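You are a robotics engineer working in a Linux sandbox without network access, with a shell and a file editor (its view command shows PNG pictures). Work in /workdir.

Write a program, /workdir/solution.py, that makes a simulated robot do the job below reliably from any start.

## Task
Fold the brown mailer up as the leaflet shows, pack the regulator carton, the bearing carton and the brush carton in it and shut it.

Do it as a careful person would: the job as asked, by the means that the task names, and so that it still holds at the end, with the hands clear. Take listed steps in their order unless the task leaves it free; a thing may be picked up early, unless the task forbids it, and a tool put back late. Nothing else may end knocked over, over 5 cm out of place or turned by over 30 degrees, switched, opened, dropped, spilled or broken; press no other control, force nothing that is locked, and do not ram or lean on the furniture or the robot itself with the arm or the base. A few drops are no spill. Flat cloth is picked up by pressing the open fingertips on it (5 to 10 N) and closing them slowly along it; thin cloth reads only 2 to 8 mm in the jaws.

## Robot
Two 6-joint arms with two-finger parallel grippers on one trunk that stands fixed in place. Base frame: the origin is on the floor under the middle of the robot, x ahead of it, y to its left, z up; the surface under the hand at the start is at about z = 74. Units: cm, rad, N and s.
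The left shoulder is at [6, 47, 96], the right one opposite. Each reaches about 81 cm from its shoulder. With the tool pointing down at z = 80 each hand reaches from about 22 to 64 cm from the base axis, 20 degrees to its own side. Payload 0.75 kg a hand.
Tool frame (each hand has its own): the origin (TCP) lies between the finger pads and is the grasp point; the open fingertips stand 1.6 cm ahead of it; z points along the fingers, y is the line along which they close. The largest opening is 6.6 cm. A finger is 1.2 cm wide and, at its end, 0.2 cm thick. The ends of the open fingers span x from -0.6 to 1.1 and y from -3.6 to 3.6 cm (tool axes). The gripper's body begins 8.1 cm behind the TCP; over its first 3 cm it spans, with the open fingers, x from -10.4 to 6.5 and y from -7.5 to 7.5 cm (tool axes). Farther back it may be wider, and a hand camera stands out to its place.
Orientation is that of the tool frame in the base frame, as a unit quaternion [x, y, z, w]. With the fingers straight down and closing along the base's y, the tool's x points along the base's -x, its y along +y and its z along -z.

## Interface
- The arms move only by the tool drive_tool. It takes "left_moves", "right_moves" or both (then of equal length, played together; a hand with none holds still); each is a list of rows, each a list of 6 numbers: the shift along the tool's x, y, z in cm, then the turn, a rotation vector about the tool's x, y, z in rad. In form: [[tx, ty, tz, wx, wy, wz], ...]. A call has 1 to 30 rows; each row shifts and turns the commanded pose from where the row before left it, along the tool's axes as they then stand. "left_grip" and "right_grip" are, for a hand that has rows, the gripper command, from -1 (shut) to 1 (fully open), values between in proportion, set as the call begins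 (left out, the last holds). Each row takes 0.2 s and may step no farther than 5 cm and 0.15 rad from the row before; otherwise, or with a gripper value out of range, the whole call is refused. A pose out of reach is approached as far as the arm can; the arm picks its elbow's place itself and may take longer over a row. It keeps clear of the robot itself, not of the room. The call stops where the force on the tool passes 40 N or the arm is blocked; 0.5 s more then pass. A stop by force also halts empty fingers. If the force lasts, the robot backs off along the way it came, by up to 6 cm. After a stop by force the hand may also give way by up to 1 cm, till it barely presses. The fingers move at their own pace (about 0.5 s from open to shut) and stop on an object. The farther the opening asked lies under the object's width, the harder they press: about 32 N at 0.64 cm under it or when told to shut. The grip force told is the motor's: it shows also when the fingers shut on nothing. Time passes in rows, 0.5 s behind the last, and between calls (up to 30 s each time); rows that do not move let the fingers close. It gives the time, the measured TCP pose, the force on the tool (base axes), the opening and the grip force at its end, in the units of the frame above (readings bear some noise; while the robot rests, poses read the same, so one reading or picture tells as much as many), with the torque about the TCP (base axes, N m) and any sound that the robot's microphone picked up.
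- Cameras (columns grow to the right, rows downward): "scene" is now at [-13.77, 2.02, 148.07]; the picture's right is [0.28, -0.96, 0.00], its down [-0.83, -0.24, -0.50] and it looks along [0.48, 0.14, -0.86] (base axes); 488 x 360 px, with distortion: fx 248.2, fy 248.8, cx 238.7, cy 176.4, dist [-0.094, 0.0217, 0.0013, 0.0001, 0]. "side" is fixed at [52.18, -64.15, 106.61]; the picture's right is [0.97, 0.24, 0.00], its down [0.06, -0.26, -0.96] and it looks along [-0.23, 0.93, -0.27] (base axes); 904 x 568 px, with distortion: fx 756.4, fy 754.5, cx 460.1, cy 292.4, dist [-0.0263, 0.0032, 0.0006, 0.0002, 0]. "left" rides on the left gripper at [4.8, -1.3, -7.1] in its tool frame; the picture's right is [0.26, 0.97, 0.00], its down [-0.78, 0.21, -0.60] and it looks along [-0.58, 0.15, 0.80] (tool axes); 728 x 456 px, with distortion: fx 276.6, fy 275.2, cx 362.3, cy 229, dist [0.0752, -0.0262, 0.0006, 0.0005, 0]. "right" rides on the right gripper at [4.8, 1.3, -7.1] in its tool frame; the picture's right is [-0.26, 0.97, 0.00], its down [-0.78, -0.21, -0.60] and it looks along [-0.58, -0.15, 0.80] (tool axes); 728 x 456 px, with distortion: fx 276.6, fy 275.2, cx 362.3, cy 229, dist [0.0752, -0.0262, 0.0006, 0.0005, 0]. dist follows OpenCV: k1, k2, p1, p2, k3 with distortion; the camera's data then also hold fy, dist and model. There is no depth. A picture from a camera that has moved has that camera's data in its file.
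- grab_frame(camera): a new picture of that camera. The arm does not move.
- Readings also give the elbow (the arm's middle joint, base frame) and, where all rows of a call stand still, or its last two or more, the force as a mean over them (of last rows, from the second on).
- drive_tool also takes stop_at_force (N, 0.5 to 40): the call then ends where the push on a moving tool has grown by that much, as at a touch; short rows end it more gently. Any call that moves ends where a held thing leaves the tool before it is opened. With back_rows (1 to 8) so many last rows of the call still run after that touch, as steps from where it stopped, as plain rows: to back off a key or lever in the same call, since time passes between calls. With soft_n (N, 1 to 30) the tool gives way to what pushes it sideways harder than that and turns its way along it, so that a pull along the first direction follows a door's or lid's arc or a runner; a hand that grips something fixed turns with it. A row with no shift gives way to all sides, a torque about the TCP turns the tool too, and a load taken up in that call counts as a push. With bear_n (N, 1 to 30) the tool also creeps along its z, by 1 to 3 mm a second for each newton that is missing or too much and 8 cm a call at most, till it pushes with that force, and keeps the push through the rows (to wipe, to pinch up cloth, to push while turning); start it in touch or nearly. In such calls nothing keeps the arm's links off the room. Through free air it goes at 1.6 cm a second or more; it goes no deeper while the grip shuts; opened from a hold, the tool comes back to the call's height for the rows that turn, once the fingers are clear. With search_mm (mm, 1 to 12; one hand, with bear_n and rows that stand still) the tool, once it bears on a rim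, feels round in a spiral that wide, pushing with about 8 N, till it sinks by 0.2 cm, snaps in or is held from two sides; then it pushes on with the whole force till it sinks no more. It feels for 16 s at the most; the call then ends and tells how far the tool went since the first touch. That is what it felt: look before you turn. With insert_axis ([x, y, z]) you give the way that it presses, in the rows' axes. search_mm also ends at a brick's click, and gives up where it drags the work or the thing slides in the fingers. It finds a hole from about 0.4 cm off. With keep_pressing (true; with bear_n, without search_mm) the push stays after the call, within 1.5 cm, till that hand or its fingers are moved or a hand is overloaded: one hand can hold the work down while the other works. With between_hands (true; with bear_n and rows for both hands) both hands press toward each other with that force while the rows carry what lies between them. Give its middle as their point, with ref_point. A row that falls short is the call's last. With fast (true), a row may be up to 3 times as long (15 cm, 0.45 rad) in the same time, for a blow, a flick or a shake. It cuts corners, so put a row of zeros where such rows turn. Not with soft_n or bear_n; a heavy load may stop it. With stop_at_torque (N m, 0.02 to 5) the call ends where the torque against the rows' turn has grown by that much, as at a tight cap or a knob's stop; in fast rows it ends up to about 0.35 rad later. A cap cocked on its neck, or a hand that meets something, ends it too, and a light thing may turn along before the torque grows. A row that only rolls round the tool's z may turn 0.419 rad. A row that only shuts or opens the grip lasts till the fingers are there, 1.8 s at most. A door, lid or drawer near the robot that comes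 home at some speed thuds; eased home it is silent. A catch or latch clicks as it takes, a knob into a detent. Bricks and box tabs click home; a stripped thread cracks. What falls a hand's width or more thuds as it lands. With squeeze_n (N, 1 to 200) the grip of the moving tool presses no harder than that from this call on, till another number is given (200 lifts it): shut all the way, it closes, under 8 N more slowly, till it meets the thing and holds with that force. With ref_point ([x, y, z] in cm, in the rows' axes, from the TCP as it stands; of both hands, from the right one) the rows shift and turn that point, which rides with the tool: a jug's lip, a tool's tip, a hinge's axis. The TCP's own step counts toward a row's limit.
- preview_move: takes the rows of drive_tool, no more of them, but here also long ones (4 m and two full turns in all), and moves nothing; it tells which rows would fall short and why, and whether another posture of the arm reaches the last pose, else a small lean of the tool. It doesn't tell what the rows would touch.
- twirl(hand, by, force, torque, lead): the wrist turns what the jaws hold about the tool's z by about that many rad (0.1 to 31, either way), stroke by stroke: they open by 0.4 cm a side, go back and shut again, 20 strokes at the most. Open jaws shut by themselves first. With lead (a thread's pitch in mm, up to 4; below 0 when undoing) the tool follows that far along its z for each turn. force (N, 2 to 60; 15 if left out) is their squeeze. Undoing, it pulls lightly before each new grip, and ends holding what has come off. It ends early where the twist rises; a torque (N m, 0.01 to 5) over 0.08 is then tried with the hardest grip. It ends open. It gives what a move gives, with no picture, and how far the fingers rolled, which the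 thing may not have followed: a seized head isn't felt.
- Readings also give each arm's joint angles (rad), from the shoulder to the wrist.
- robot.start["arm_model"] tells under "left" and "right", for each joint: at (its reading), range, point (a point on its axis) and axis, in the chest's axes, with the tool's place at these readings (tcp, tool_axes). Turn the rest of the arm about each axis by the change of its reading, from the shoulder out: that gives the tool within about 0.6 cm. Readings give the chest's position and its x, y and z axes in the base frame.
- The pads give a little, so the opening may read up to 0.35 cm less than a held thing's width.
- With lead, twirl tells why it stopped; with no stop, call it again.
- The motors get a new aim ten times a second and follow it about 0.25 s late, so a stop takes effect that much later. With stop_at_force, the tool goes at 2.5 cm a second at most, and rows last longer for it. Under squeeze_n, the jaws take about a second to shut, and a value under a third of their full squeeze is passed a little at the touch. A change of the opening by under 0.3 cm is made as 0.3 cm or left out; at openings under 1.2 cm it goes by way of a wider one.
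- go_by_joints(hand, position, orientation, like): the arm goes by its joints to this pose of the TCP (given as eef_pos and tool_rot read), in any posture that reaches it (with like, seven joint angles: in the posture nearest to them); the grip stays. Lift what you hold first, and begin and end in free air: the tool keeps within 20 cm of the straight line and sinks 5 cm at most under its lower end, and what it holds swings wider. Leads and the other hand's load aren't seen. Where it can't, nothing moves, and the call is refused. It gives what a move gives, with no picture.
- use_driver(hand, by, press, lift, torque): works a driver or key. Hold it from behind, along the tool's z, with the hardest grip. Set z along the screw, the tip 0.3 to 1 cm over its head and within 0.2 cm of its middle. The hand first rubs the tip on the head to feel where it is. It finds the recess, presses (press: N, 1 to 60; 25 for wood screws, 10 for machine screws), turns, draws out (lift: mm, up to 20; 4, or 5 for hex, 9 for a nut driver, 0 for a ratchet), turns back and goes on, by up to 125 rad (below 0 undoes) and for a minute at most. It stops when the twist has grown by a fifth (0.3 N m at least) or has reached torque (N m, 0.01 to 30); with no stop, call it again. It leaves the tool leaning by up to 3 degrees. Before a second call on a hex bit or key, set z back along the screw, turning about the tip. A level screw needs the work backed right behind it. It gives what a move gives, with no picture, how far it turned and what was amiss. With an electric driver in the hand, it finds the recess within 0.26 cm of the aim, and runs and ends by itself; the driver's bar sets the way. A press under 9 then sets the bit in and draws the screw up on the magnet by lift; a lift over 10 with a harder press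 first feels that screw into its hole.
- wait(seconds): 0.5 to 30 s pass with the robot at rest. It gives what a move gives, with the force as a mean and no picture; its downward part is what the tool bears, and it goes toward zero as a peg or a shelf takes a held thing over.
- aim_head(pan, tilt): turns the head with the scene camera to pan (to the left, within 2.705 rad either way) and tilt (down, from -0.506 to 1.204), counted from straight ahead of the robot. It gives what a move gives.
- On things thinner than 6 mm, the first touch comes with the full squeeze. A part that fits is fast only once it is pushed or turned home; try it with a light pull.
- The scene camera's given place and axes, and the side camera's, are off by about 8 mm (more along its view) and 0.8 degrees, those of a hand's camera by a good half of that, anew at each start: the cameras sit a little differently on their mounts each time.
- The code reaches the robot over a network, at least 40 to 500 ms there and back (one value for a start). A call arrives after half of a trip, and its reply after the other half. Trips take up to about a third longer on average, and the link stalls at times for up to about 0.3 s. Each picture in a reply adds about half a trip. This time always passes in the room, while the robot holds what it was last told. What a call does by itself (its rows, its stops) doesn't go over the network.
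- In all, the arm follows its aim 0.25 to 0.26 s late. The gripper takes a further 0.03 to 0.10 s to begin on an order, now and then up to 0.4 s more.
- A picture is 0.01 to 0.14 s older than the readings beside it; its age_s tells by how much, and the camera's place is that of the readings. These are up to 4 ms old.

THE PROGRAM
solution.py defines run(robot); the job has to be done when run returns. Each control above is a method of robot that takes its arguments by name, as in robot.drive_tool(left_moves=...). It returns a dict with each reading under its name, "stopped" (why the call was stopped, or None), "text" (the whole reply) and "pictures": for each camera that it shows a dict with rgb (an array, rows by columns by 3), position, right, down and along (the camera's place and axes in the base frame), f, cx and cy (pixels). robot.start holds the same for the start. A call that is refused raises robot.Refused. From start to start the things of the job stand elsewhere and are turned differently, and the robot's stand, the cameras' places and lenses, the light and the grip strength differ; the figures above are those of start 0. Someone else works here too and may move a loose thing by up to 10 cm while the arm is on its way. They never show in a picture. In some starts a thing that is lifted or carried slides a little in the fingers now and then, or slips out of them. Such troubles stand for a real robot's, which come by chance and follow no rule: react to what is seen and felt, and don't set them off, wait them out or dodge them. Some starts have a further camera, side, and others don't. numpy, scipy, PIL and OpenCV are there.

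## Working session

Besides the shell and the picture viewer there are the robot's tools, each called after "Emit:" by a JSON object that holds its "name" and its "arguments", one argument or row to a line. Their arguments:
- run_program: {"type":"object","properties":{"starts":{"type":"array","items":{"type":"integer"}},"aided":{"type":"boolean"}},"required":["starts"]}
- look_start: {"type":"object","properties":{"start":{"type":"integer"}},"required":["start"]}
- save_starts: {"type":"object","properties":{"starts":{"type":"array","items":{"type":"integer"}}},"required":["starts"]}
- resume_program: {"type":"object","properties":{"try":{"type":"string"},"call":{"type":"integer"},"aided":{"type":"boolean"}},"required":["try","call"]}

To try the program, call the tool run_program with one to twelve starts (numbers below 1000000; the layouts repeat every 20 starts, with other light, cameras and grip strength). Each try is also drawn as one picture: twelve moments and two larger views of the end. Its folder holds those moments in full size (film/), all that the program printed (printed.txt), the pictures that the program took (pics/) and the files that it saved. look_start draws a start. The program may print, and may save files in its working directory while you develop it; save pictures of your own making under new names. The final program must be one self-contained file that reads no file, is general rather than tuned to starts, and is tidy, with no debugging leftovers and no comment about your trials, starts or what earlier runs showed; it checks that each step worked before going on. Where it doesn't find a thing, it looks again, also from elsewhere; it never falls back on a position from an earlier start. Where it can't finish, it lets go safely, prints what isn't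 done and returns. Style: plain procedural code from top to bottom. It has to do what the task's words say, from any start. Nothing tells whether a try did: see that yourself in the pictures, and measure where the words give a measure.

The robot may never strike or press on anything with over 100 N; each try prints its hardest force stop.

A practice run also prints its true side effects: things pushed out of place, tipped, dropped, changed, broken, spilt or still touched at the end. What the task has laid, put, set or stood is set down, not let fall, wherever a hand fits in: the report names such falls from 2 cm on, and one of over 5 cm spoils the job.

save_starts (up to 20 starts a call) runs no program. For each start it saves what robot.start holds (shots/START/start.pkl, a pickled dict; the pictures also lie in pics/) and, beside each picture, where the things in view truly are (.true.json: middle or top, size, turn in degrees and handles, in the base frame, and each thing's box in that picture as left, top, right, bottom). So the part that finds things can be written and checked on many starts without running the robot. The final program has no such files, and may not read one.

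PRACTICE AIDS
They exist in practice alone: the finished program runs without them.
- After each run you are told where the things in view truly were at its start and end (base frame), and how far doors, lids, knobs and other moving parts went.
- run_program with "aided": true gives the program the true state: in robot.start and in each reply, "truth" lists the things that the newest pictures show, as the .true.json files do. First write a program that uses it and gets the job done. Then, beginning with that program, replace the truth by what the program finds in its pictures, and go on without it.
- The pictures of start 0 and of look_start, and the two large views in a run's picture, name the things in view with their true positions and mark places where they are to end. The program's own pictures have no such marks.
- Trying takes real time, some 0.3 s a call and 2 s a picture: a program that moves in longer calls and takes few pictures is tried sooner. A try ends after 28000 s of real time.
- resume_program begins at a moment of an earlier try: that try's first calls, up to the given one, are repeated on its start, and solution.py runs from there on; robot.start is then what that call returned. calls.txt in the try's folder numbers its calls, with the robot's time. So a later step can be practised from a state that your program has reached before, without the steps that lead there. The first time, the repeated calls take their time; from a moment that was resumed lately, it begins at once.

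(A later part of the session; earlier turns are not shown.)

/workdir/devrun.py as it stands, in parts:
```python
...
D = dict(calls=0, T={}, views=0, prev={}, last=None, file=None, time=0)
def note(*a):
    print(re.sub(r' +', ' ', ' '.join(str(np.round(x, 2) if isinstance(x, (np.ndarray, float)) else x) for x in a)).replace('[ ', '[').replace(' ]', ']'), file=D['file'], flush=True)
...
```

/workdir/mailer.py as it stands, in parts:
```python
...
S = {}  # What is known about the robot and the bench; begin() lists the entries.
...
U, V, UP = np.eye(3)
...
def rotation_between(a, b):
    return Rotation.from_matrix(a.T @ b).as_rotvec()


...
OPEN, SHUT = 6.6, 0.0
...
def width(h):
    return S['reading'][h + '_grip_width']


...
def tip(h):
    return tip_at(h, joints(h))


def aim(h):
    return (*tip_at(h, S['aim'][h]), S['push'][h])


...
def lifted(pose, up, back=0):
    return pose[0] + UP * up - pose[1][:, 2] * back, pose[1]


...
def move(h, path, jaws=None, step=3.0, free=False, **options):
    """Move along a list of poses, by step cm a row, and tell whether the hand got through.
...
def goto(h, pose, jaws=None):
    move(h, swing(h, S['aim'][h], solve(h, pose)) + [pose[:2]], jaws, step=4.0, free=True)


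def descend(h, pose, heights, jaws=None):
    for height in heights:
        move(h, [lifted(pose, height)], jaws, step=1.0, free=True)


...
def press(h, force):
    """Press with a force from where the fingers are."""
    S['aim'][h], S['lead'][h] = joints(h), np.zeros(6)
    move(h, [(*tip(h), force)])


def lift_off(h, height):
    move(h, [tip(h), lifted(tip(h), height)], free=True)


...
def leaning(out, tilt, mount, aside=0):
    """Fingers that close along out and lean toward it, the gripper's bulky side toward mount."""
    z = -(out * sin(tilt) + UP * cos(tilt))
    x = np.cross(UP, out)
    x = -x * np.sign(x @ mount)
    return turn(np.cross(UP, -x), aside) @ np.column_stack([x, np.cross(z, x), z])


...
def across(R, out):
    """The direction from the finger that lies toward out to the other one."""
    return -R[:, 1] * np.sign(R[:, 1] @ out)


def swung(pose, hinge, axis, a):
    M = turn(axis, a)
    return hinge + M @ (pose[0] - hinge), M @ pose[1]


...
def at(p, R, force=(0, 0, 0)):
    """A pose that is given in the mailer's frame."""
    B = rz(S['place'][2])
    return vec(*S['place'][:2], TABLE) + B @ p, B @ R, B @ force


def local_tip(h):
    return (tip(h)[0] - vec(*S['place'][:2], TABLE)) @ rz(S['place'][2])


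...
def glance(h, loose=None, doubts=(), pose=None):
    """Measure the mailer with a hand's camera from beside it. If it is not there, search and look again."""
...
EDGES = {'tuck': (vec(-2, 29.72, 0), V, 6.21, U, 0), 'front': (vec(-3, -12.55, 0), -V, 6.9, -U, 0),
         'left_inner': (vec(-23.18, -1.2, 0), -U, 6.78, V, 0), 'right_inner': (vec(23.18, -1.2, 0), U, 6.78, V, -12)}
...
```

```bash
cd /workdir && grep -nE 'rock:12(1[6-9]|2)' runs/065_start2/log.txt | cut -c1-170; echo;  sed -n 51,95p runs/065_start4/log.txt | cut -c1-170
```

```text
79:76 rock:1216 l [-2.1 26.7 0.2] e [-0.1 -0.1 -0.] F [-1 0 8] w 6.59 
80:77 rock:1217 l [-2.1 26.7 0.2] e [0. 0. -0.] F [-1 -1 13] w 6.59 
81:78 rock:1218 l [-2.1 26.7 0.2] e [0. 0. -0.] F [-1 -2 13] w 5.99 
82:79 rock:1227 l [-2. 25.6 2.6] e [0. -0. 0.] F [-2 2 21] w 5.88 tf=48 
83:80 rock:1229 l [-1.8 26.9 6.2] e [0.2 0.1 0.] F [-3 -1 0] w 6.59 tf=19 
142:137 rock:1216 l [-20.6 -1.4 0.3] e [-0.3 -0.2 0.1] F [-2 -5 17] w 6.47 
143:138 rock:1217 l [-20.6 -1.4 0.3] e [-0. -0. -0.] F [-2 -2 18] w 6.51 
144:139 rock:1218 l [-20.4 -1.4 0.3] e [0.1 -0. 0.] F [0 -2 16] w 6.14 
145:140 rock:1227 l [-19.1 -1.4 3.1] e [0.1 0. 0.1] F [-6 -3 23] w 6.14 bw=48 liw=48 
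146:141 rock:1229 l [-20.3 -1.3 6.] e [-0. -0.1 -0.1] F [2 3 -2] w 6.59 liw=14 
155:151 rock:1216 l [-3.2 -9.8 0.3] e [-0.2 -0.1 0.1] F [-7 -5 18] w 6.51 
156:152 rock:1217 l [-3.2 -9.8 0.3] e [0. -0. -0.] F [-4 -3 19] w 6.55 
157:153 rock:1218 l [-3.2 -9.6 0.4] e [0. 0.3 0.] F [-2 -2 18] w 5.92 
158:154 rock:1223 l [-3.1 -9.9 0.4] e [0. -0. 0.] F [-3 -3 20] w 6.51 
159:155 rock:1224 l [-3. -9.9 1.5] e [0.1 -0. -0.1] F [0 0 -4] w 6.59 
162:158 rock:1216 l [-2.9 -9.3 0.4] e [0.1 0.2 0.2] F [-5 -4 11] w 6.55 
163:159 rock:1217 l [-2.9 -9.3 0.3] e [0. -0. -0.] F [2 0 15] w 6.59 
164:160 rock:1218 l [-2.9 -9.4 0.3] e [0. -0. -0.] F [-1 -2 14] w 6.29 
165:161 rock:1227 l [-2.9 -8.1 3.1] e [0. 0.1 -0.1] F [-2 -7 22] w 6.29 fw=48 
166:162 rock:1229 l [-3.1 -9.5 5.8] e [-0.1 -0. -0.2] F [3 2 -2] w 6.59 fw=18 

MARK 2 move the cartons out of its way | call 49 t 127.2 @34.0,11.1,74.1 -37/0 
50 steady:1306 r [14.2 -2.6 9.2] e [0.2 0.4 0.2] F [-1 -4 0] w 0.0 
51 hold_down:1291 r [14.1 -3.1 1.2] e [0.1 -0.1 0.] F [-1 -1 2] w 0.0 
52 hold_down:1292 r [14. -3.2 0.3] e [0. -0.2 -0.2] F [0 -6 14] w 0.0 
53 hold_down:1293 r [14. -3.2 0.3] e [0. 0. -0.] F [-1 0 25] w 0.0 
54 glance:843 l [-1.8 26.5 8.9] e [0.2 -0.2 -0.1] F [-4 -1 1] w 6.6 
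 view 17 glance:845 left wrong=0.0 [33.66 11.1 -36.55] tuck=0.3 err [-0.34 0. 0.45] 
56 rock:1215 l [-2. 26.9 3.] e [-0. 0. -0.1] F [1 0 2] w 6.6 
57 rock:1215 l [-2. 26.8 2.] e [-0. -0.1 0.] F [1 0 2] w 6.6 
58 rock:1215 l [-1.9 26.7 1.1] e [0.1 -0.1 -0.1] F [1 0 2] w 6.6 
59 rock:1216 l [-2.1 26.7 0.3] e [-0.1 -0.2 0.1] F [-2 -1 10] w 6.56 
60 rock:1217 l [-2.1 26.7 0.3] e [-0. 0. -0.] F [0 -2 12] w 6.56 
61 rock:1218 l [-2.2 27.1 0.3] e [-0.1 0.4 0.] F [2 2 11] w 5.19 
62 rock:1223 l [-2.2 27.3 0.4] e [-0. 0.7 0.1] F [2 0 0] w 6.58 @34.0,11.0,74.2 -36/0 
63 rock:1224 l [-2.3 27.3 1.4] e [-0.1 0. -0.2] F [0 0 -2] w 6.58 
64 rock:1215 l [-2.1 26.7 1.1] e [-0.1 0. 0.] F [3 0 1] w 6.58 
65 rock:1215 l [-2.1 26.7 1.1] e [-0.1 0. 0.2] F [0 0 0] w 6.58 
66 rock:1216 l [-2.1 26.7 0.3] e [-0.1 0. 0.1] F [-3 0 11] w 6.6 
67 rock:1217 l [-2.1 26.7 0.3] e [-0. 0. -0.] F [-1 0 14] w 6.58 
68 rock:1218 l [-2.1 26.7 0.3] e [0. 0. -0.] F [-1 0 15] w 5.83 
69 rock:1227 l [-2.7 24.6 1.3] e [-0.6 -1. -1.4] F [-3 0 2] w 1.51 tf=2 
70 rock:1229 l [-1.9 26.7 6.2] e [0.1 0. 0.1] F [-4 -1 1] w 6.6 @34.0,11.0,74.2 -37/0 
71 glance:843 l [-2. 26.7 8.7] e [-0. -0.1 -0.3] F [0 0 -3] w 6.6 
 view 18 glance:845 left wrong=0.0 [33.66 11.1 -36.49] tuck=2.3 err [-0.34 0.1 0.51] 
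73 rock:1215 l [-1.9 26.9 3.4] e [0.1 0. 0.2] F [1 0 1] w 6.6 
74 rock:1215 l [-2.1 26.8 2.] e [-0.1 -0. -0.] F [0 0 2] w 6.6 
75 rock:1215 l [-1.9 26.9 1.1] e [0.1 0. 0.] F [0 0 2] w 6.6 
76 rock:1216 l [-2. 26.7 0.3] e [-0. -0.1 0.1] F [-2 -1 12] w 6.6 
77 rock:1217 l [-2. 26.7 0.3] e [0. -0. 0.] F [-2 0 14] w 6.6 
78 rock:1218 l [-2.1 26.8 0.3] e [-0. 0.1 0.] F [1 1 15] w 5.75 
79 rock:1227 l [-2. 25.7 2.7] e [0. 0. -0.] F [-2 3 20] w 5.71 tf=50 
80 rock:1229 l [-2. 27. 6.2] e [-0. 0.2 0.1] F [-5 -3 1] w 6.6 tf=21 
81 glance:843 l [-2.1 26.6 8.7] e [-0.1 -0.2 -0.3] F [2 1 -3] w 6.6 
 view 19 glance:845 left wrong=0.0 [33.66 11.09 -36.45] tuck=21.2 err [-0.34 0.09 0.55] 
83 scoop:1277 l [4.3 27.1 7.] e [0. 0.1 0.2] F [-5 -1 0] w 6.6 
84 scoop:1278 l [4.3 27.1 2.9] e [0. 0.1 0.1] F [1 1 1] w 6.6 
85 scoop:1278 l [4.3 27. 0.8] e [0. 0. -0.] F [1 0 2] w 6.6 
86 scoop:1279 l [4. 23.5 4.5] e [-0.3 1.6 -0.] F [6 5 -1] w 6.6 l=5 tf=51 
87 scoop:1281 l [4.2 24.4 2.7] e [-0.1 0.9 0.1] F [0 3 3] w 2.4 @34.0,11.0,74.2 -36/0 l=0 tf=68 
88 scoop:1282 l [4.2 23.5 2.7] e [-0.1 0. 0.1] F [-1 0 11] w 0.2 @34.0,11.0,74.2 -37/0 tf=88 
89 take_flat_tuck:1366 r [14. -3.5 5.5] e [-0.1 -0.2 -0.7] F [0 1 -2] w 0.0 
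90 take_flat_tuck:1367 r [23.1 -37.7 22.2] e [-0.1 -0.1 0.2] F [1 5 0] w 0.0 
91 fetch_blank:1377 l [4.1 22.7 7.4] e [-0.2 0.1 -0.4] F [2 0 -2] w 0.19 @33.9,10.8,75.0 -36/5 bw=3 l=4 tf=82 
93 haul:1319 l [4.4 22.5 7.8] e [0.1 -0.1 -0.] F [-4 -6 0] w 0.19 @29.9,17.3,75.1 -89/5 
MARK 3 take the blank by its tuck flap | call 93 t 238.7 @29.9,17.3,75.1 -89/5 bw=4 l=5 tf=80 
```

```bash
cd /workdir && sed -n '150,157p;60,64p' runs/065_start4/calls.txt | cut -c1-400; echo; sed -n '152,156p;440,443p' runs/065_start2/calls.txt | cut -c1-400; ls runs/065_start4 | head -20; grep -n -A28 'def rock' old/steps.py | cut -c1-220
```

```text
60 151.8 s drive_tool
61 158.2 s drive_tool
62 160.9 s drive_tool
63 162.5 s drive_tool
64 163.7 s drive_tool
150 373.2 s drive_tool
151 374.8 s drive_tool
152 376.0 s drive_tool
153 382.5 s drive_tool
154 385.6 s drive_tool
155 387.2 s drive_tool
156 388.4 s drive_tool
157 389.6 s drive_tool

152 322.2 s drive_tool
153 328.3 s drive_tool
154 329.6 s drive_tool
155 330.9 s drive_tool
156 331.8 s drive_tool
440 986.1 s drive_tool
441 987.6 s drive_tool
442 990.6 s drive_tool
443 991.9 s drive_tool
calls.txt
film
film.png
log.txt
mk_01.pkl
mk_02.pkl
mk_03.pkl
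mk_04.pkl
pics
printed.txt
solution.py
view_001.jpg
view_001.pkl
view_002.jpg
view_002.pkl
view_003.jpg
view_003.pkl
view_004.jpg
view_004.pkl
view_005.jpg
226:def rock(robot, h, edge, out, length, mount, aside=0):
227-    span = min(6.33, length - 0.2); gripped = False; edge = edge + (span - 6.1) * 0.6 * out * (span > 6.2)
228-    for tilt, heights in ((2.2, (3, 1.9, 1.0)), (1.7, (1.0, 0.8)), (1.2, (1.0, 0.8))):
229-        R = leaning(out, tilt, mount, aside); p = edge + (6.6 - span) * out + across(R, out) * 3.3
230-        descend(robot, h, at(p, R), heights, 1)
231-        move(robot, {h: [at(p + 0.1 * UP, R, -4 * UP)]}, step=0.45); feel(robot, h, -17 * UP)
232-        move(robot, {h: [aim(h)] * 3}, {h: -1}, squeeze_n=13); level = local(tip(h)[0]), R; w = width(h)
233-        rep(f"squeezed {(level[0] - p).round(2)} w {w} {S['r'][h + '_finger_force']}")
234-        edge = edge + out * ((level[0] - edge) @ out + w / 2)
235-        if not 3 < w < length - 0.85 or tilt < 1.5: break
236-        move(robot, {h: [aim(h)] * 2}, {h: 1}, squeeze_n=200); move(robot, {h: [tip(h), lifted(tip(h), 1.2)]}, free=True)
237-    if w > 4.5:
238-        way = lambda a: at(*swung(level, edge - length * out + UP * level[0][2], np.cross(out, UP), a), -17 * UP - 3 * out)
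239-        move(robot, {h: [way(a) for a in np.linspace(0, 48, 13)[1:]]}); gripped = width(h) > w - 0.5
240-        rep(f"48 {(local(tip(h)[0]) - local(way(48)[0])).round(2)} w {width(h)} {S['r'][h + '_finger_force']}")
241-    move(robot, {h: [aim(h)[:2]] * 2 + [lifted(aim(h), 2.5), at(p + 6 * UP, R)]}, {h: 1}, squeeze_n=200, free=True); rep('set')
242-    return gripped
```

```bash
cd /workdir && cat > trial.py <<'E'
import sys
sys.path.insert(0, '/workdir')
import devrun, numpy as np
from devrun import note, D
import mailer as M
from mailer import *
def st(tag, h='left'):
    T = D['T']; note('   ', tag, 't', D['time'], T['']['centre'], T['']['yaw'], T['']['tilt'], 'fw', T['front wall']['now'], 'tip', M.local_tip(h), 'w', M.width(h), 'ff', S['reading'][h + '_finger_force'], 'M', S['reading'][h + '_moment'])
def exp():
    h = 'left'
    for N, tilt in ((17, 2.2), (26, 2.2), (17, 0.7)):
        M.glance(h, {'back': 8, 'lid': 3, 'tuck': 10, 'front': 12})
        edge, out, length, mount, aside = EDGES['front']
        M.goto(h, at(edge - 3 * out + 7 * UP, leaning(out, 0, mount, aside)), OPEN)
        R = leaning(out, tilt, mount, aside); p = edge + 0.42 * out + across(R, out) * OPEN / 2
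        M.descend(h, at(p, R), (3, 1.9, 1.0), OPEN)
        M.move(h, [at(p + 0.1 * UP, R, -4 * UP)], step=0.45); st('touch')
        M.press(h, -N * UP); st('press')
        for sq in (5, 9, 13, 17):
            M.move(h, [aim(h)] * 3, SHUT, squeeze_n=sq); st(f'sq{sq}')
            if M.width(h) < 5: break
        M.move(h, [M.tip(h)] * 2); st('unloaded')
        M.move(h, [aim(h)] * 2, OPEN); st('open')
        M.lift_off(h, 6); st('up')
def run(robot): devrun.run(robot, 0, exp)
E
cat > solution.py <<'E'
import sys
sys.path.insert(0, '/workdir')
from trial import run
E
```

```text
(no output)
```

Emit:
{"name": "resume_program", "arguments": {
  "try": "065_start4",
  "call": 119,
  "aided": true
}}

```text
start 4: the program ran to its end; ended at 425 s after 50 calls; force stops 0; side effects: none; picture: runs/066_start4/film.png
truly, at the start (base frame, cm): brown mailer middle [34.0, 11.1, 74.1], turned -37.0 degrees; regulator carton middle [57.8, -4.1, 75.0], turned 32.0 degrees; brown mailer inside top [34.3, 11.4, 74.3], turned -37.0 degrees; bearing carton middle [66.3, 16.4, 74.8], turned 69.0 degrees; brush carton middle [62.5, 7.0, 74.8], turned 99.0 degrees; brown mailer right front ear middle [37.5, -2.7, 74.1], turned to -0.0 degrees (shut 90.0, open 0.0); brown mailer front wall middle [28.6, 3.8, 74.1], turned to -0.0 degrees (shut 90.0, open 0.0); brown mailer right outer wall middle [43.9, 3.7, 74.1], turned to -0.0 degrees (shut 90.0, open 0.0); brown mailer right wall top middle [46.9, 1.4, 74.1], turned to 0.0 degrees (shut 90.0, open 0.0); brown mailer right inner wall middle [49.9, -0.8, 74.1], turned to 0.0 degrees (shut 90.0, open 0.0); brown mailer back wall middle [39.5, 18.4, 74.1], turned to -0.0 degrees (shut 90.0, open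 0.0); brown mailer left back ear middle [30.5, 24.8, 74.1], turned to 0.0 degrees (shut 90.0, open 0.0); brown mailer lid middle [44.8, 25.5, 74.1], turned to -0.0 degrees (shut 90.0, open 0.0); brown mailer left lid wing middle [36.6, 31.6, 74.1], turned to 0.0 degrees (shut 90.0, open 0.0); brown mailer left outer wall middle [24.2, 18.4, 74.1], turned to -0.0 degrees (shut 90.0, open 0.0); brown mailer right back ear middle [48.2, 11.7, 74.1], turned to 0.0 degrees (shut 90.0, open 0.0)
truly, at the end (base frame, cm): brown mailer middle [42.4, 7.7, 74.2], turned -91.0 degrees; regulator carton middle [56.3, -7.2, 75.0], turned 67.0 degrees; brown mailer inside top [42.8, 7.7, 74.3], turned -91.0 degrees; bearing carton middle [66.3, 16.4, 74.8], turned 69.0 degrees; brush carton middle [62.5, 7.0, 74.8], turned 99.0 degrees; brown mailer front wall middle [33.3, 7.9, 74.2], turned to -0.2 degrees (shut 90.0, open 0.0); brown mailer left front ear middle [33.7, 18.9, 74.2], turned to 1.2 degrees (shut 90.0, open 0.0); brown mailer right front ear middle [33.2, -3.1, 74.2], turned to 0.8 degrees (shut 90.0, open 0.0); brown mailer left outer wall middle [42.7, 20.0, 74.2], turned to 0.1 degrees (shut 90.0, open 0.0); brown mailer left wall top middle [42.7, 23.8, 74.2], turned to -0.0 degrees (shut 90.0, open 0.0); brown mailer back wall middle [50.4, 7.5, 76.7], turned to 48.3 degrees (shut 90.0, open 0.0); brown mailer right inner wall middle [42.0, -12.1, 74.2], turned to -0.0 degrees (shut 90.0, open 0.0); brown mailer right outer wall middle [42.2, -4.6, 74.2], turned to 0.1 degrees (shut 90.0, open 0.0); brown mailer right wall top middle [42.1, -8.4, 74.2], turned to 0.3 degrees (shut 90.0, open 0.0); brown mailer left back ear middle [50.5, 18.6, 76.6], turned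 to -0.0 degrees (shut 90.0, open 0.0); brown mailer left inner wall middle [42.8, 27.5, 74.2], turned to 0.0 degrees (shut 90.0, open 0.0)
truly, parts that move: brown mailer right front ear turns from 90 (shut) to 0 (open) degrees: -0 at the start, -0 to 1 on the way, 0.8 at the end; brown mailer front wall turns from 90 (shut) to 0 (open) degrees: -0 at the start, -0.4 to 1.6 on the way, -0.2 at the end; brown mailer right outer wall turns from 90 (shut) to 0 (open) degrees: -0 at the start, -2 to 0.9 on the way, 0.1 at the end; brown mailer right wall top turns from 90 (shut) to 0 (open) degrees: 0 at the start, 0 to 1.3 on the way, 0.3 at the end; brown mailer right inner wall turns from 90 (shut) to 0 (open) degrees: 0 at the start, 0 to 0 on the way, -0 at the end; brown mailer back wall turns from 90 (shut) to 0 (open) degrees: -0 at the start, -0.1 to 118.8 on the way, 48.3 at the end; brown mailer left back ear turns from 90 (shut) to 0 (open) degrees: 0 at the start, 0 to 0 on the way, -0 at the end; brown mailer lid turns from 90 (shut) to 0 (open) degrees: -0 at the start, -0 to 10.9 on the way, 0.9 at the end
```

```bash
cd /workdir && grep -E '^ (touch|press|sq|unl|open|up|view)' runs/066_start4/log.txt | cut -c1-170; python - <<'E'
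import pickle,numpy as np
s,d=pickle.load(open('runs/065_start4/mk_04.pkl','rb'))
print({h:np.degrees(v).round(1) for h,v in s['offset'].items()}); print(s['estimate'][9:15].round(3), s['estimate'][21:].round(3))
E
```

```text
 view 23 glance:845 left wrong=0.1 [38.68 7.79 -89.76] back=53.0 lid=2.0 tuck=12.4 front=0.4 err [-0.42 -0.21 0.24] 
 touch t 315.1 [39.1, 8.0, 74.1] -90.0 0 fw 0.0 tip [-3.11 -9.82 0.34] w 6.56 ff 0.0 M [0.09, -0.29, 0.12]
 press t 316.2 [39.1, 8.0, 74.2] -90.0 0 fw 0.0 tip [-3.1 -9.82 0.34] w 6.56 ff 0.1 M [-0.02, -0.69, 0.02]
 sq5 t 322.7 [39.1, 8.0, 74.2] -90.0 0 fw 0.1 tip [-3.12 -9.55 0.32] w 5.87 ff 5.7 M [-0.1, -0.64, -0.01]
 sq9 t 324.2 [39.1, 8.0, 74.2] -90.0 0 fw 0.1 tip [-3.12 -9.55 0.32] w 5.87 ff 8.5 M [-0.09, -0.65, -0.04]
 sq13 t 325.8 [39.1, 8.0, 74.2] -90.0 0 fw 0.1 tip [-3.12 -9.55 0.32] w 5.85 ff 13.2 M [-0.1, -0.66, -0.02]
 sq17 t 327.4 [39.1, 8.0, 74.2] -90.0 0 fw 0.1 tip [-3.12 -9.56 0.33] w 5.8 ff 15.6 M [-0.14, -0.74, -0.05]
 unloaded t 329.6 [40.5, 8.0, 74.1] -91.0 0 fw 0.0 tip [-2.83 -9.71 0.43] w 2.57 ff 6.8 M [0.02, -0.04, -0.04]
 open t 332.1 [40.6, 8.0, 74.2] -91.0 0 fw -0.4 tip [-2.59 -9.85 0.49] w 6.6 ff 0.1 M [0.11, 0.05, -0.02]
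 up t 333.7 [40.6, 8.0, 74.2] -91.0 0 fw -0.4 tip [-2.51 -9.94 6.25] w 6.6 ff 0.0 M [-0.07, -0.05, -0.02]
 view 24 glance:845 left wrong=0.3 [40.13 7.77 -90.58] back=48.6 lid=2.0 tuck=12.4 front=-0.6 err [-0.47 -0.23 0.42] 
 touch t 361.1 [40.6, 8.0, 74.1] -91.0 0 fw 0.0 tip [-3.16 -9.76 0.29] w 6.53 ff 0.1 M [0.13, -0.34, 0.14]
 press t 362.5 [40.6, 8.0, 74.2] -91.0 0 fw 0.0 tip [-3.16 -9.77 0.29] w 6.53 ff 0.0 M [-0.22, -0.56, 0.0]
 sq5 t 368.9 [40.6, 8.0, 74.2] -91.0 0 fw 0.1 tip [-3.16 -9.48 0.29] w 5.87 ff 6.0 M [-0.12, -0.64, 0.04]
 sq9 t 370.4 [40.6, 8.0, 74.2] -91.0 0 fw 0.1 tip [-3.16 -9.47 0.29] w 5.87 ff 8.0 M [-0.14, -0.65, 0.03]
 sq13 t 372.0 [40.6, 8.0, 74.2] -91.0 0 fw 0.1 tip [-3.16 -9.47 0.29] w 5.85 ff 13.5 M [-0.13, -0.67, 0.01]
 sq17 t 373.6 [40.6, 8.0, 74.2] -91.0 0 fw 0.1 tip [-3.16 -9.47 0.29] w 5.83 ff 16.6 M [-0.1, -0.64, 0.01]
 unloaded t 375.8 [41.6, 7.8, 74.1] -91.0 0 fw 0.0 tip [-2.85 -9.73 0.37] w 3.23 ff 11.2 M [-0.18, -0.14, 0.0]
 open t 378.8 [42.3, 7.8, 74.2] -91.0 0 fw -0.1 tip [-2.33 -10.37 0.46] w 6.58 ff 0.0 M [0.1, 0.07, 0.04]
 up t 380.3 [42.3, 7.8, 74.2] -91.0 0 fw -0.1 tip [-2.35 -10.51 6.26] w 6.58 ff 0.1 M [-0.08, -0.05, 0.0]
 view 25 glance:845 left wrong=0.3 [41.67 7.56 -91.31] back=47.5 lid=2.0 tuck=12.4 front=-0.4 err [-0.63 -0.24 -0.31] 
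 touch t 407.4 [42.3, 7.8, 74.1] -91.0 0 fw 0.0 tip [-3.04 -9.74 0.37] w 6.54 ff 0.1 M [0.03, -0.3, 0.13]
 press t 408.5 [42.3, 7.8, 74.1] -91.0 0 fw 0.0 tip [-3.04 -9.74 0.37] w 6.54 ff 0.1 M [0.12, -0.46, 0.04]
 sq5 t 414.9 [42.2, 7.8, 74.1] -91.0 0 fw 0.0 tip [-3.05 -9.44 0.37] w 5.87 ff 4.2 M [-0.06, -0.5, -0.01]
 sq9 t 416.6 [42.2, 7.8, 74.1] -91.0 0 fw 0.0 tip [-3.05 -9.44 0.37] w 5.85 ff 8.9 M [-0.06, -0.54, -0.01]
 sq13 t 418.1 [42.2, 7.8, 74.2] -91.0 0 fw 0.0 tip [-3.05 -9.44 0.37] w 5.83 ff 10.6 M [-0.05, -0.52, 0.02]
 sq17 t 419.8 [42.3, 7.8, 74.2] -91.0 0 fw 0.0 tip [-2.96 -9.79 0.4] w 4.85 ff 12.6 M [0.03, -0.38, 0.03]
 unloaded t 421.3 [42.7, 7.7, 74.2] -91.0 0 fw -0.4 tip [-2.71 -10.1 0.47] w 2.92 ff 0.9 M [0.1, 0.14, 0.02]
 open t 423.1 [42.4, 7.7, 74.2] -91.0 0 fw -0.2 tip [-2.85 -9.77 0.5] w 6.6 ff 0.0 M [-0.04, -0.07, -0.04]
 up t 424.7 [42.4, 7.7, 74.2] -91.0 0 fw -0.2 tip [-2.86 -9.9 6.22] w 6.6 ff 0.0 M [-0.09, -0.07, -0.02]
{'left': array([-0.4, -0.5,  0.4,  1.2,  0.9, -0.6]), 'right': array([ 0.2, -0.2,  0.3, -0.2,  0.6, -1.2])}
[-0.296 -0.028  0.223  0.002  0.002  0.001] [ 0.296 -0.139 -0.298  0.001  0.001  0.     0.035  0.188 -0.914  0.002
  0.002 -0.001]
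```

```bash
cd /workdir && python - <<'E'
import re
s=open('trial.py').read()
s=s[:s.index('def exp')]+'''def exp():
    h = 'left'
    for N, tilt, sq, spare in ((17, 2.2, 13, 0.2), (24, 2.2, 19, 0.2), (24, 3.2, 19, 0.2)):
        M.glance(h, {'back': 8, 'lid': 3, 'tuck': 10, 'front': 12})
        if S['angles']['front'] > 9: return
        edge, out, length, mount, aside = EDGES['front']
        M.goto(h, at(edge - 3 * out + 7 * UP, leaning(out, 0, mount, aside)), OPEN)
        R = leaning(out, tilt, mount, aside); p = edge + spare * out + across(R, out) * OPEN / 2
        M.descend(h, at(p, R), (3, 1.9, 1.0), OPEN)
        M.move(h, [at(p + 0.1 * UP, R, -4 * UP)], step=0.45)
        M.press(h, -N * UP); st('press')
        M.move(h, [aim(h)] * 3, SHUT, squeeze_n=sq); st(f'sq{sq}')
        level, span = local_tip(h), M.width(h); edge = edge + out * ((level - edge) @ out + span / 2)
        hinge = edge - length * out + level[2] * UP
        for a in (2, 4, 6, 8, 12, 16, 20, 24, 32, 40, 48):
            M.move(h, [at(*swung((level, R), hinge, np.cross(out, UP), a), -N * UP - 3 * out)]); st(f'a{a} F' + str(S['reading']['left_contact_force']) + f' rot {np.degrees(rotation_between(at(level, R)[1], M.tip(h)[1])).round(1)}')
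            if M.width(h) < span - 0.7: break
        M.move(h, [aim(h)[:2]] * 2 + [lifted(aim(h), 2.5), at(p + 6 * UP, R)], OPEN, free=True, squeeze_n=200); st('up')
def run(robot): devrun.run(robot, 0, exp)
'''
open('trial.py','w').write(s)
E
```

```text
(no output)
```

Emit:
{"name": "resume_program", "arguments": {
  "try": "065_start4",
  "call": 119,
  "aided": true
}}

```text
start 4: the program ran to its end; ended at 351 s after 25 calls; force stops 0; side effects: none; picture: runs/067_start4/film.png
truly, at the start (base frame, cm): brown mailer middle [34.0, 11.1, 74.1], turned -37.0 degrees; regulator carton middle [57.8, -4.1, 75.0], turned 32.0 degrees; brown mailer inside top [34.3, 11.4, 74.3], turned -37.0 degrees; bearing carton middle [66.3, 16.4, 74.8], turned 69.0 degrees; brush carton middle [62.5, 7.0, 74.8], turned 99.0 degrees; brown mailer right front ear middle [37.5, -2.7, 74.1], turned to -0.0 degrees (shut 90.0, open 0.0); brown mailer front wall middle [28.6, 3.8, 74.1], turned to -0.0 degrees (shut 90.0, open 0.0); brown mailer right outer wall middle [43.9, 3.7, 74.1], turned to -0.0 degrees (shut 90.0, open 0.0); brown mailer right wall top middle [46.9, 1.4, 74.1], turned to 0.0 degrees (shut 90.0, open 0.0); brown mailer right inner wall middle [49.9, -0.8, 74.1], turned to 0.0 degrees (shut 90.0, open 0.0); brown mailer back wall middle [39.5, 18.4, 74.1], turned to -0.0 degrees (shut 90.0, open 0.0); brown mailer left back ear middle [30.5, 24.8, 74.1], turned to 0.0 degrees (shut 90.0, open 0.0); brown mailer lid middle [44.8, 25.5, 74.1], turned to -0.0 degrees (shut 90.0, open 0.0); brown mailer left lid wing middle [36.6, 31.6, 74.1], turned to 0.0 degrees (shut 90.0, open 0.0); brown mailer left outer wall middle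 [24.2, 18.4, 74.1], turned to -0.0 degrees (shut 90.0, open 0.0); brown mailer right back ear middle [48.2, 11.7, 74.1], turned to 0.0 degrees (shut 90.0, open 0.0)
truly, at the end (base frame, cm): brown mailer middle [39.2, 7.9, 74.1], turned -90.0 degrees; regulator carton middle [56.3, -7.2, 75.0], turned 67.0 degrees; brown mailer inside top [39.6, 7.9, 74.3], turned -90.0 degrees; bearing carton middle [66.3, 16.4, 74.8], turned 69.0 degrees; brush carton middle [62.5, 7.0, 74.8], turned 99.0 degrees; brown mailer left inner wall middle [39.1, 27.8, 74.2], turned to -0.0 degrees (shut 90.0, open 0.0); brown mailer left wall top middle [39.1, 24.0, 74.2], turned to -0.0 degrees (shut 90.0, open 0.0); brown mailer right inner wall middle [39.3, -11.9, 74.3], turned to -0.0 degrees (shut 90.0, open 0.0); brown mailer left outer wall middle [39.1, 20.2, 74.2], turned to 0.1 degrees (shut 90.0, open 0.0); brown mailer right wall top middle [39.2, -8.1, 74.2], turned to 1.0 degrees (shut 90.0, open 0.0); brown mailer left front ear middle [30.3, 18.9, 75.3], turned to 1.0 degrees (shut 90.0, open 0.0); brown mailer right lid wing middle [52.0, -2.3, 84.3], turned to 5.0 degrees (shut 90.0, open 0.0); brown mailer left back ear middle [46.7, 19.0, 76.8], turned to -0.0 degrees (shut 90.0, open 0.0); brown mailer left lid wing middle [52.1, 18.3, 84.1], turned to 0.1 degrees (shut 90.0, open 0.0); brown mailer right outer wall middle [39.2, -4.4, 74.2], turned to 0.2 degrees (shut 90.0, open 0.0); brown mailer right back ear middle [46.8, -3.0, 76.8], turned to 0.5 degrees (shut 90.0, open 0.0)
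truly, parts that move: brown mailer right front ear turns from 90 (shut) to 0 (open) degrees: -0 at the start, -0 to 0.9 on the way, 0.9 at the end; brown mailer front wall turns from 90 (shut) to 0 (open) degrees: -0 at the start, -0 to 47.1 on the way, 18.8 at the end; brown mailer right outer wall turns from 90 (shut) to 0 (open) degrees: -0 at the start, -0 to 0.4 on the way, 0.2 at the end; brown mailer right wall top turns from 90 (shut) to 0 (open) degrees: 0 at the start, 0 to 1 on the way, 1 at the end; brown mailer right inner wall turns from 90 (shut) to 0 (open) degrees: 0 at the start, 0 to 0 on the way, -0 at the end; brown mailer back wall turns from 90 (shut) to 0 (open) degrees: -0 at the start, -0 to 54 on the way, 53.3 at the end; brown mailer left back ear turns from 90 (shut) to 0 (open) degrees: 0 at the start, 0 to 0 on the way, -0 at the end; brown mailer lid turns from 90 (shut) to 0 (open) degrees: -0 at the start, -0 to 0.9 on the way, 0.9 at the end
```

```bash
cd /workdir && grep -E '^ (touch|press|sq|unl|open|up|view|a[0-9])' runs/067_start4/log.txt | cut -c1-190
```

```text
 view 23 glance:845 left wrong=0.6 [38.69 7.79 -89.75] back=53.1 lid=2.0 tuck=12.4 front=0.4 err [-0.41 -0.21 0.25] 
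 press t 316.3 [39.1, 8.0, 74.2] -90.0 0 fw 0.0 tip [-2.89 -9.47 0.3] w 6.58 ff 0.1 M [0.18, -0.48, 0.06]
 sq13 t 322.8 [39.1, 8.0, 74.2] -90.0 0 fw 0.0 tip [-2.91 -9.36 0.31] w 6.15 ff 12.2 M [0.01, -0.5, 0.0]
 a2 F[-7.4, 7.1, 19.9] rot [-2.2 0.1 0.1] t 324.0 [39.1, 8.0, 74.2] -90.0 0 fw 2.2 tip [-2.89 -9.34 0.43] w 6.15 ff 11.9 M [-0.06, -0.78, 0.1]
 a4 F[-7.9, 7.2, 20.6] rot [-4.1 0.3 0.] t 325.2 [39.1, 8.0, 74.2] -90.0 0 fw 4.1 tip [-2.89 -9.33 0.59] w 6.15 ff 12.7 M [-0.04, -0.76, 0.09]
 a6 F[-7.9, 7.2, 19.3] rot [-5.9 0. 0.] t 326.3 [39.1, 8.0, 74.2] -90.0 0 fw 5.9 tip [-2.87 -9.28 0.69] w 6.15 ff 11.5 M [-0.08, -0.85, 0.07]
 a8 F[-8.1, 6.8, 20.0] rot [-7.9 -0.2 -0.] t 327.6 [39.1, 8.0, 74.1] -90.0 0 fw 7.7 tip [-2.89 -9.3 0.82] w 6.15 ff 11.7 M [-0.09, -0.81, 0.12]
 a12 F[-8.0, 6.6, 20.0] rot [-11.8 -0.3 0.1] t 328.9 [39.1, 8.0, 74.1] -90.0 0 fw 11.6 tip [-2.87 -9.24 1.07] w 6.15 ff 11.7 M [-0.04, -0.84, 0.12]
 a16 F[-7.7, 6.5, 20.7] rot [-15.7 -0.1 0.1] t 330.2 [39.1, 8.0, 74.1] -90.0 0 fw 15.5 tip [-2.86 -9.17 1.33] w 6.15 ff 11.8 M [-0.02, -0.8, 0.16]
 a20 F[-8.4, 5.5, 19.7] rot [-19.7 -0.5 0.] t 331.3 [39.1, 8.0, 74.1] -90.0 0 fw 19.4 tip [-2.87 -9.08 1.6] w 6.14 ff 12.1 M [-0.04, -0.75, 0.15]
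 a24 F[-7.8, 5.3, 19.7] rot [-23.7 -0.4 0.1] t 332.5 [39.1, 8.0, 74.1] -90.0 0 fw 23.3 tip [-2.85 -8.99 1.83] w 6.14 ff 11.6 M [0.01, -0.69, 0.15]
 a32 F[-9.0, 4.8, 19.6] rot [-31.9 -0.5 0.2] t 333.9 [39.1, 8.0, 74.1] -90.0 0 fw 31.4 tip [-2.85 -8.71 2.31] w 6.14 ff 11.4 M [0.06, -0.63, 0.17]
 a40 F[-7.7, 4.7, 19.8] rot [-39.7 -0.5 0.3] t 335.3 [39.1, 8.0, 74.1] -90.0 0 fw 39.3 tip [-2.84 -8.38 2.75] w 6.14 ff 12.0 M [0.06, -0.53, 0.07]
 a48 F[-8.6, 4.8, 21.8] rot [-47.5 -0.6 0.4] t 336.7 [39.2, 8.0, 74.1] -90.0 0 fw 47.1 tip [-2.82 -8.02 3.12] w 6.14 ff 11.9 M [0.11, -0.4, 0.17]
 up t 340.1 [39.2, 7.9, 74.1] -90.0 0 fw 18.8 tip [-2.79 -9.42 6.05] w 6.6 ff 0.0 M [0.06, 0.07, -0.01]
 view 24 glance:845 left wrong=0.8 [38.72 7.72 -89.66] back=52.4 lid=2.0 tuck=12.4 front=18.6 err [-0.48 -0.18 0.34] 
```

```bash
cd /workdir && python - <<'E'
s=open('trial.py').read()
s=s.replace("((17, 2.2, 13, 0.2), (24, 2.2, 19, 0.2), (24, 3.2, 19, 0.2))","((17, 2.2, 13, 1.0), (17, 2.8, 13, 1.0), (17, 2.2, 13, 0.42), (22, 2.6, 15, 0.42))")
a=s.index("        for a in (2, 4"); b=s.index("        M.move(h, [aim(h)[:2]] * 2 + ")
s=s[:a]+"        M.move(h, [at(*swung((level, R), hinge, np.cross(out, UP), a), -N * UP - 3 * out) for a in range(4, 49, 4)]); st('a48')\n"+s[b:]
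open('trial.py','w').write(s)
E
```

```text
(no output)
```

Emit:
{"name": "resume_program", "arguments": {
  "try": "065_start4",
  "call": 119,
  "aided": true
}}

```text
start 4: the program ran to its end; ended at 425 s after 41 calls; force stops 0; side effects: none; picture: runs/068_start4/film.png
truly, at the start (base frame, cm): brown mailer middle [34.0, 11.1, 74.1], turned -37.0 degrees; regulator carton middle [57.8, -4.1, 75.0], turned 32.0 degrees; brown mailer inside top [34.3, 11.4, 74.3], turned -37.0 degrees; bearing carton middle [66.3, 16.4, 74.8], turned 69.0 degrees; brush carton middle [62.5, 7.0, 74.8], turned 99.0 degrees; brown mailer right front ear middle [37.5, -2.7, 74.1], turned to -0.0 degrees (shut 90.0, open 0.0); brown mailer front wall middle [28.6, 3.8, 74.1], turned to -0.0 degrees (shut 90.0, open 0.0); brown mailer right outer wall middle [43.9, 3.7, 74.1], turned to -0.0 degrees (shut 90.0, open 0.0); brown mailer right wall top middle [46.9, 1.4, 74.1], turned to 0.0 degrees (shut 90.0, open 0.0); brown mailer right inner wall middle [49.9, -0.8, 74.1], turned to 0.0 degrees (shut 90.0, open 0.0); brown mailer back wall middle [39.5, 18.4, 74.1], turned to -0.0 degrees (shut 90.0, open 0.0); brown mailer left back ear middle [30.5, 24.8, 74.1], turned to 0.0 degrees (shut 90.0, open 0.0); brown mailer lid middle [44.8, 25.5, 74.1], turned to -0.0 degrees (shut 90.0, open 0.0); brown mailer left lid wing middle [36.6, 31.6, 74.1], turned to 0.0 degrees (shut 90.0, open 0.0); brown mailer left outer wall middle [24.2, 18.4, 74.1], turned to -0.0 degrees (shut 90.0, open 0.0); brown mailer right back ear middle [48.2, 11.7, 74.1], turned to 0.0 degrees (shut 90.0, open 0.0)
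truly, at the end (base frame, cm): brown mailer middle [38.8, 8.1, 74.1], turned -90.0 degrees; regulator carton middle [56.3, -7.2, 75.0], turned 67.0 degrees; brown mailer inside top [39.2, 8.1, 74.3], turned -90.0 degrees; bearing carton middle [66.3, 16.4, 74.8], turned 69.0 degrees; brush carton middle [62.5, 7.0, 74.8], turned 99.0 degrees; brown mailer left inner wall middle [38.8, 27.9, 74.2], turned to -0.0 degrees (shut 90.0, open 0.0); brown mailer left wall top middle [38.8, 24.2, 74.2], turned to -0.0 degrees (shut 90.0, open 0.0); brown mailer right inner wall middle [38.9, -11.7, 74.2], turned to -0.0 degrees (shut 90.0, open 0.0); brown mailer left outer wall middle [38.8, 20.4, 74.2], turned to 0.0 degrees (shut 90.0, open 0.0); brown mailer left front ear middle [30.0, 19.1, 75.1], turned to 0.9 degrees (shut 90.0, open 0.0); brown mailer right wall top middle [38.9, -8.0, 74.2], turned to 0.8 degrees (shut 90.0, open 0.0); brown mailer right lid wing middle [52.0, -2.1, 84.0], turned to 5.0 degrees (shut 90.0, open 0.0); brown mailer left back ear middle [46.5, 19.1, 76.7], turned to -0.0 degrees (shut 90.0, open 0.0); brown mailer left lid wing middle [52.2, 18.4, 83.8], turned to 0.1 degrees (shut 90.0, open 0.0); brown mailer right outer wall middle [38.8, -4.2, 74.2], turned to 0.0 degrees (shut 90.0, open 0.0); brown mailer right back ear middle [46.6, -2.9, 76.7], turned to 0.4 degrees (shut 90.0, open 0.0)
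truly, parts that move: brown mailer right front ear turns from 90 (shut) to 0 (open) degrees: -0 at the start, -0 to 0.9 on the way, 0.9 at the end; brown mailer front wall turns from 90 (shut) to 0 (open) degrees: -0 at the start, -0 to 47.4 on the way, 16.7 at the end; brown mailer right outer wall turns from 90 (shut) to 0 (open) degrees: -0 at the start, -0 to 0.4 on the way, 0 at the end; brown mailer right wall top turns from 90 (shut) to 0 (open) degrees: 0 at the start, 0 to 1 on the way, 0.8 at the end; brown mailer right inner wall turns from 90 (shut) to 0 (open) degrees: 0 at the start, 0 to 0 on the way, -0 at the end; brown mailer back wall turns from 90 (shut) to 0 (open) degrees: -0 at the start, -0 to 54 on the way, 51.3 at the end; brown mailer left back ear turns from 90 (shut) to 0 (open) degrees: 0 at the start, 0 to 0 on the way, -0 at the end; brown mailer lid turns from 90 (shut) to 0 (open) degrees: -0 at the start, -0 to 0.9 on the way, 0.9 at the end
```

```bash
cd /workdir && grep -E '^ (touch|press|sq|unl|open|up|view|a[0-9])|STOP' runs/068_start4/log.txt | cut -c1-190
```

```text
 view 23 glance:845 left wrong=0.6 [38.69 7.79 -89.75] back=53.1 lid=2.0 tuck=12.4 front=0.4 err [-0.41 -0.21 0.25] 
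 press t 316.8 [39.1, 8.0, 74.2] -90.0 0 fw 0.0 tip [-3.23 -10.41 0.35] w 6.6 ff 0.1 M [-0.14, -0.59, 0.03]
 sq13 t 323.2 [39.0, 8.0, 74.2] -90.0 0 fw 0.0 tip [-3.31 -9.96 0.34] w 5.13 ff 12.9 M [-0.15, -0.66, -0.03]
 a48 t 326.5 [39.0, 8.1, 74.2] -90.0 0 fw -0.0 tip [-4.49 -7.99 1.81] w 0.0 ff 21.9 M [-0.04, -0.08, 0.01]
 up t 329.9 [39.0, 8.1, 74.1] -90.0 0 fw 0.0 tip [-2.93 -10.39 5.95] w 6.6 ff 0.0 M [0.11, 0.06, 0.0]
 view 24 glance:845 left wrong=0.8 [38.52 7.86 -89.84] back=51.0 lid=2.0 tuck=12.4 front=-0.9 err [-0.48 -0.24 0.16] 
 press t 358.6 [39.0, 8.1, 74.1] -90.0 0 fw 0.0 tip [-3.11 -10.38 0.29] w 6.6 ff 0.1 M [0.07, 0.64, -0.07]
 sq13 t 365.1 [38.9, 8.1, 74.2] -90.0 0 fw 0.0 tip [-3.14 -10.1 0.3] w 4.74 ff 12.7 M [-0.13, -0.63, -0.07]
 a48 t 368.5 [38.8, 8.2, 74.1] -90.0 0 fw 0.0 tip [-4.32 -8.11 1.93] w 0.0 ff 21.5 M [-0.01, -0.12, 0.01]
 up t 371.9 [38.8, 8.1, 74.1] -90.0 0 fw 0.0 tip [-3. -10.34 5.94] w 6.6 ff 0.0 M [0.06, 0.04, 0.02]
 view 25 glance:845 left wrong=0.9 [38.42 7.91 -89.86] back=50.6 lid=2.0 tuck=12.4 front=-0.7 err [-0.38 -0.19 0.14] 
 press t 400.5 [38.8, 8.1, 74.1] -90.0 0 fw 0.0 tip [-3.01 -9.71 0.31] w 6.58 ff 0.1 M [-0.04, -0.6, 0.03]
 sq13 t 406.9 [38.8, 8.1, 74.2] -90.0 0 fw 0.1 tip [-3.03 -9.5 0.32] w 5.88 ff 12.5 M [-0.08, -0.6, 0.05]
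 a48 t 410.3 [38.8, 8.1, 74.1] -90.0 0 fw 47.4 tip [-3.01 -8.18 3.23] w 5.87 ff 11.4 M [0.1, -0.44, 0.16]
 up t 413.6 [38.8, 8.1, 74.1] -90.0 0 fw 16.7 tip [-2.75 -9.7 6.06] w 6.6 ff 0.0 M [0.09, 0.04, 0.0]
 view 26 glance:845 left wrong=0.9 [38.4 7.89 -89.85] back=50.4 lid=2.0 tuck=12.4 front=16.6 err [-0.4 -0.21 0.15] 
```

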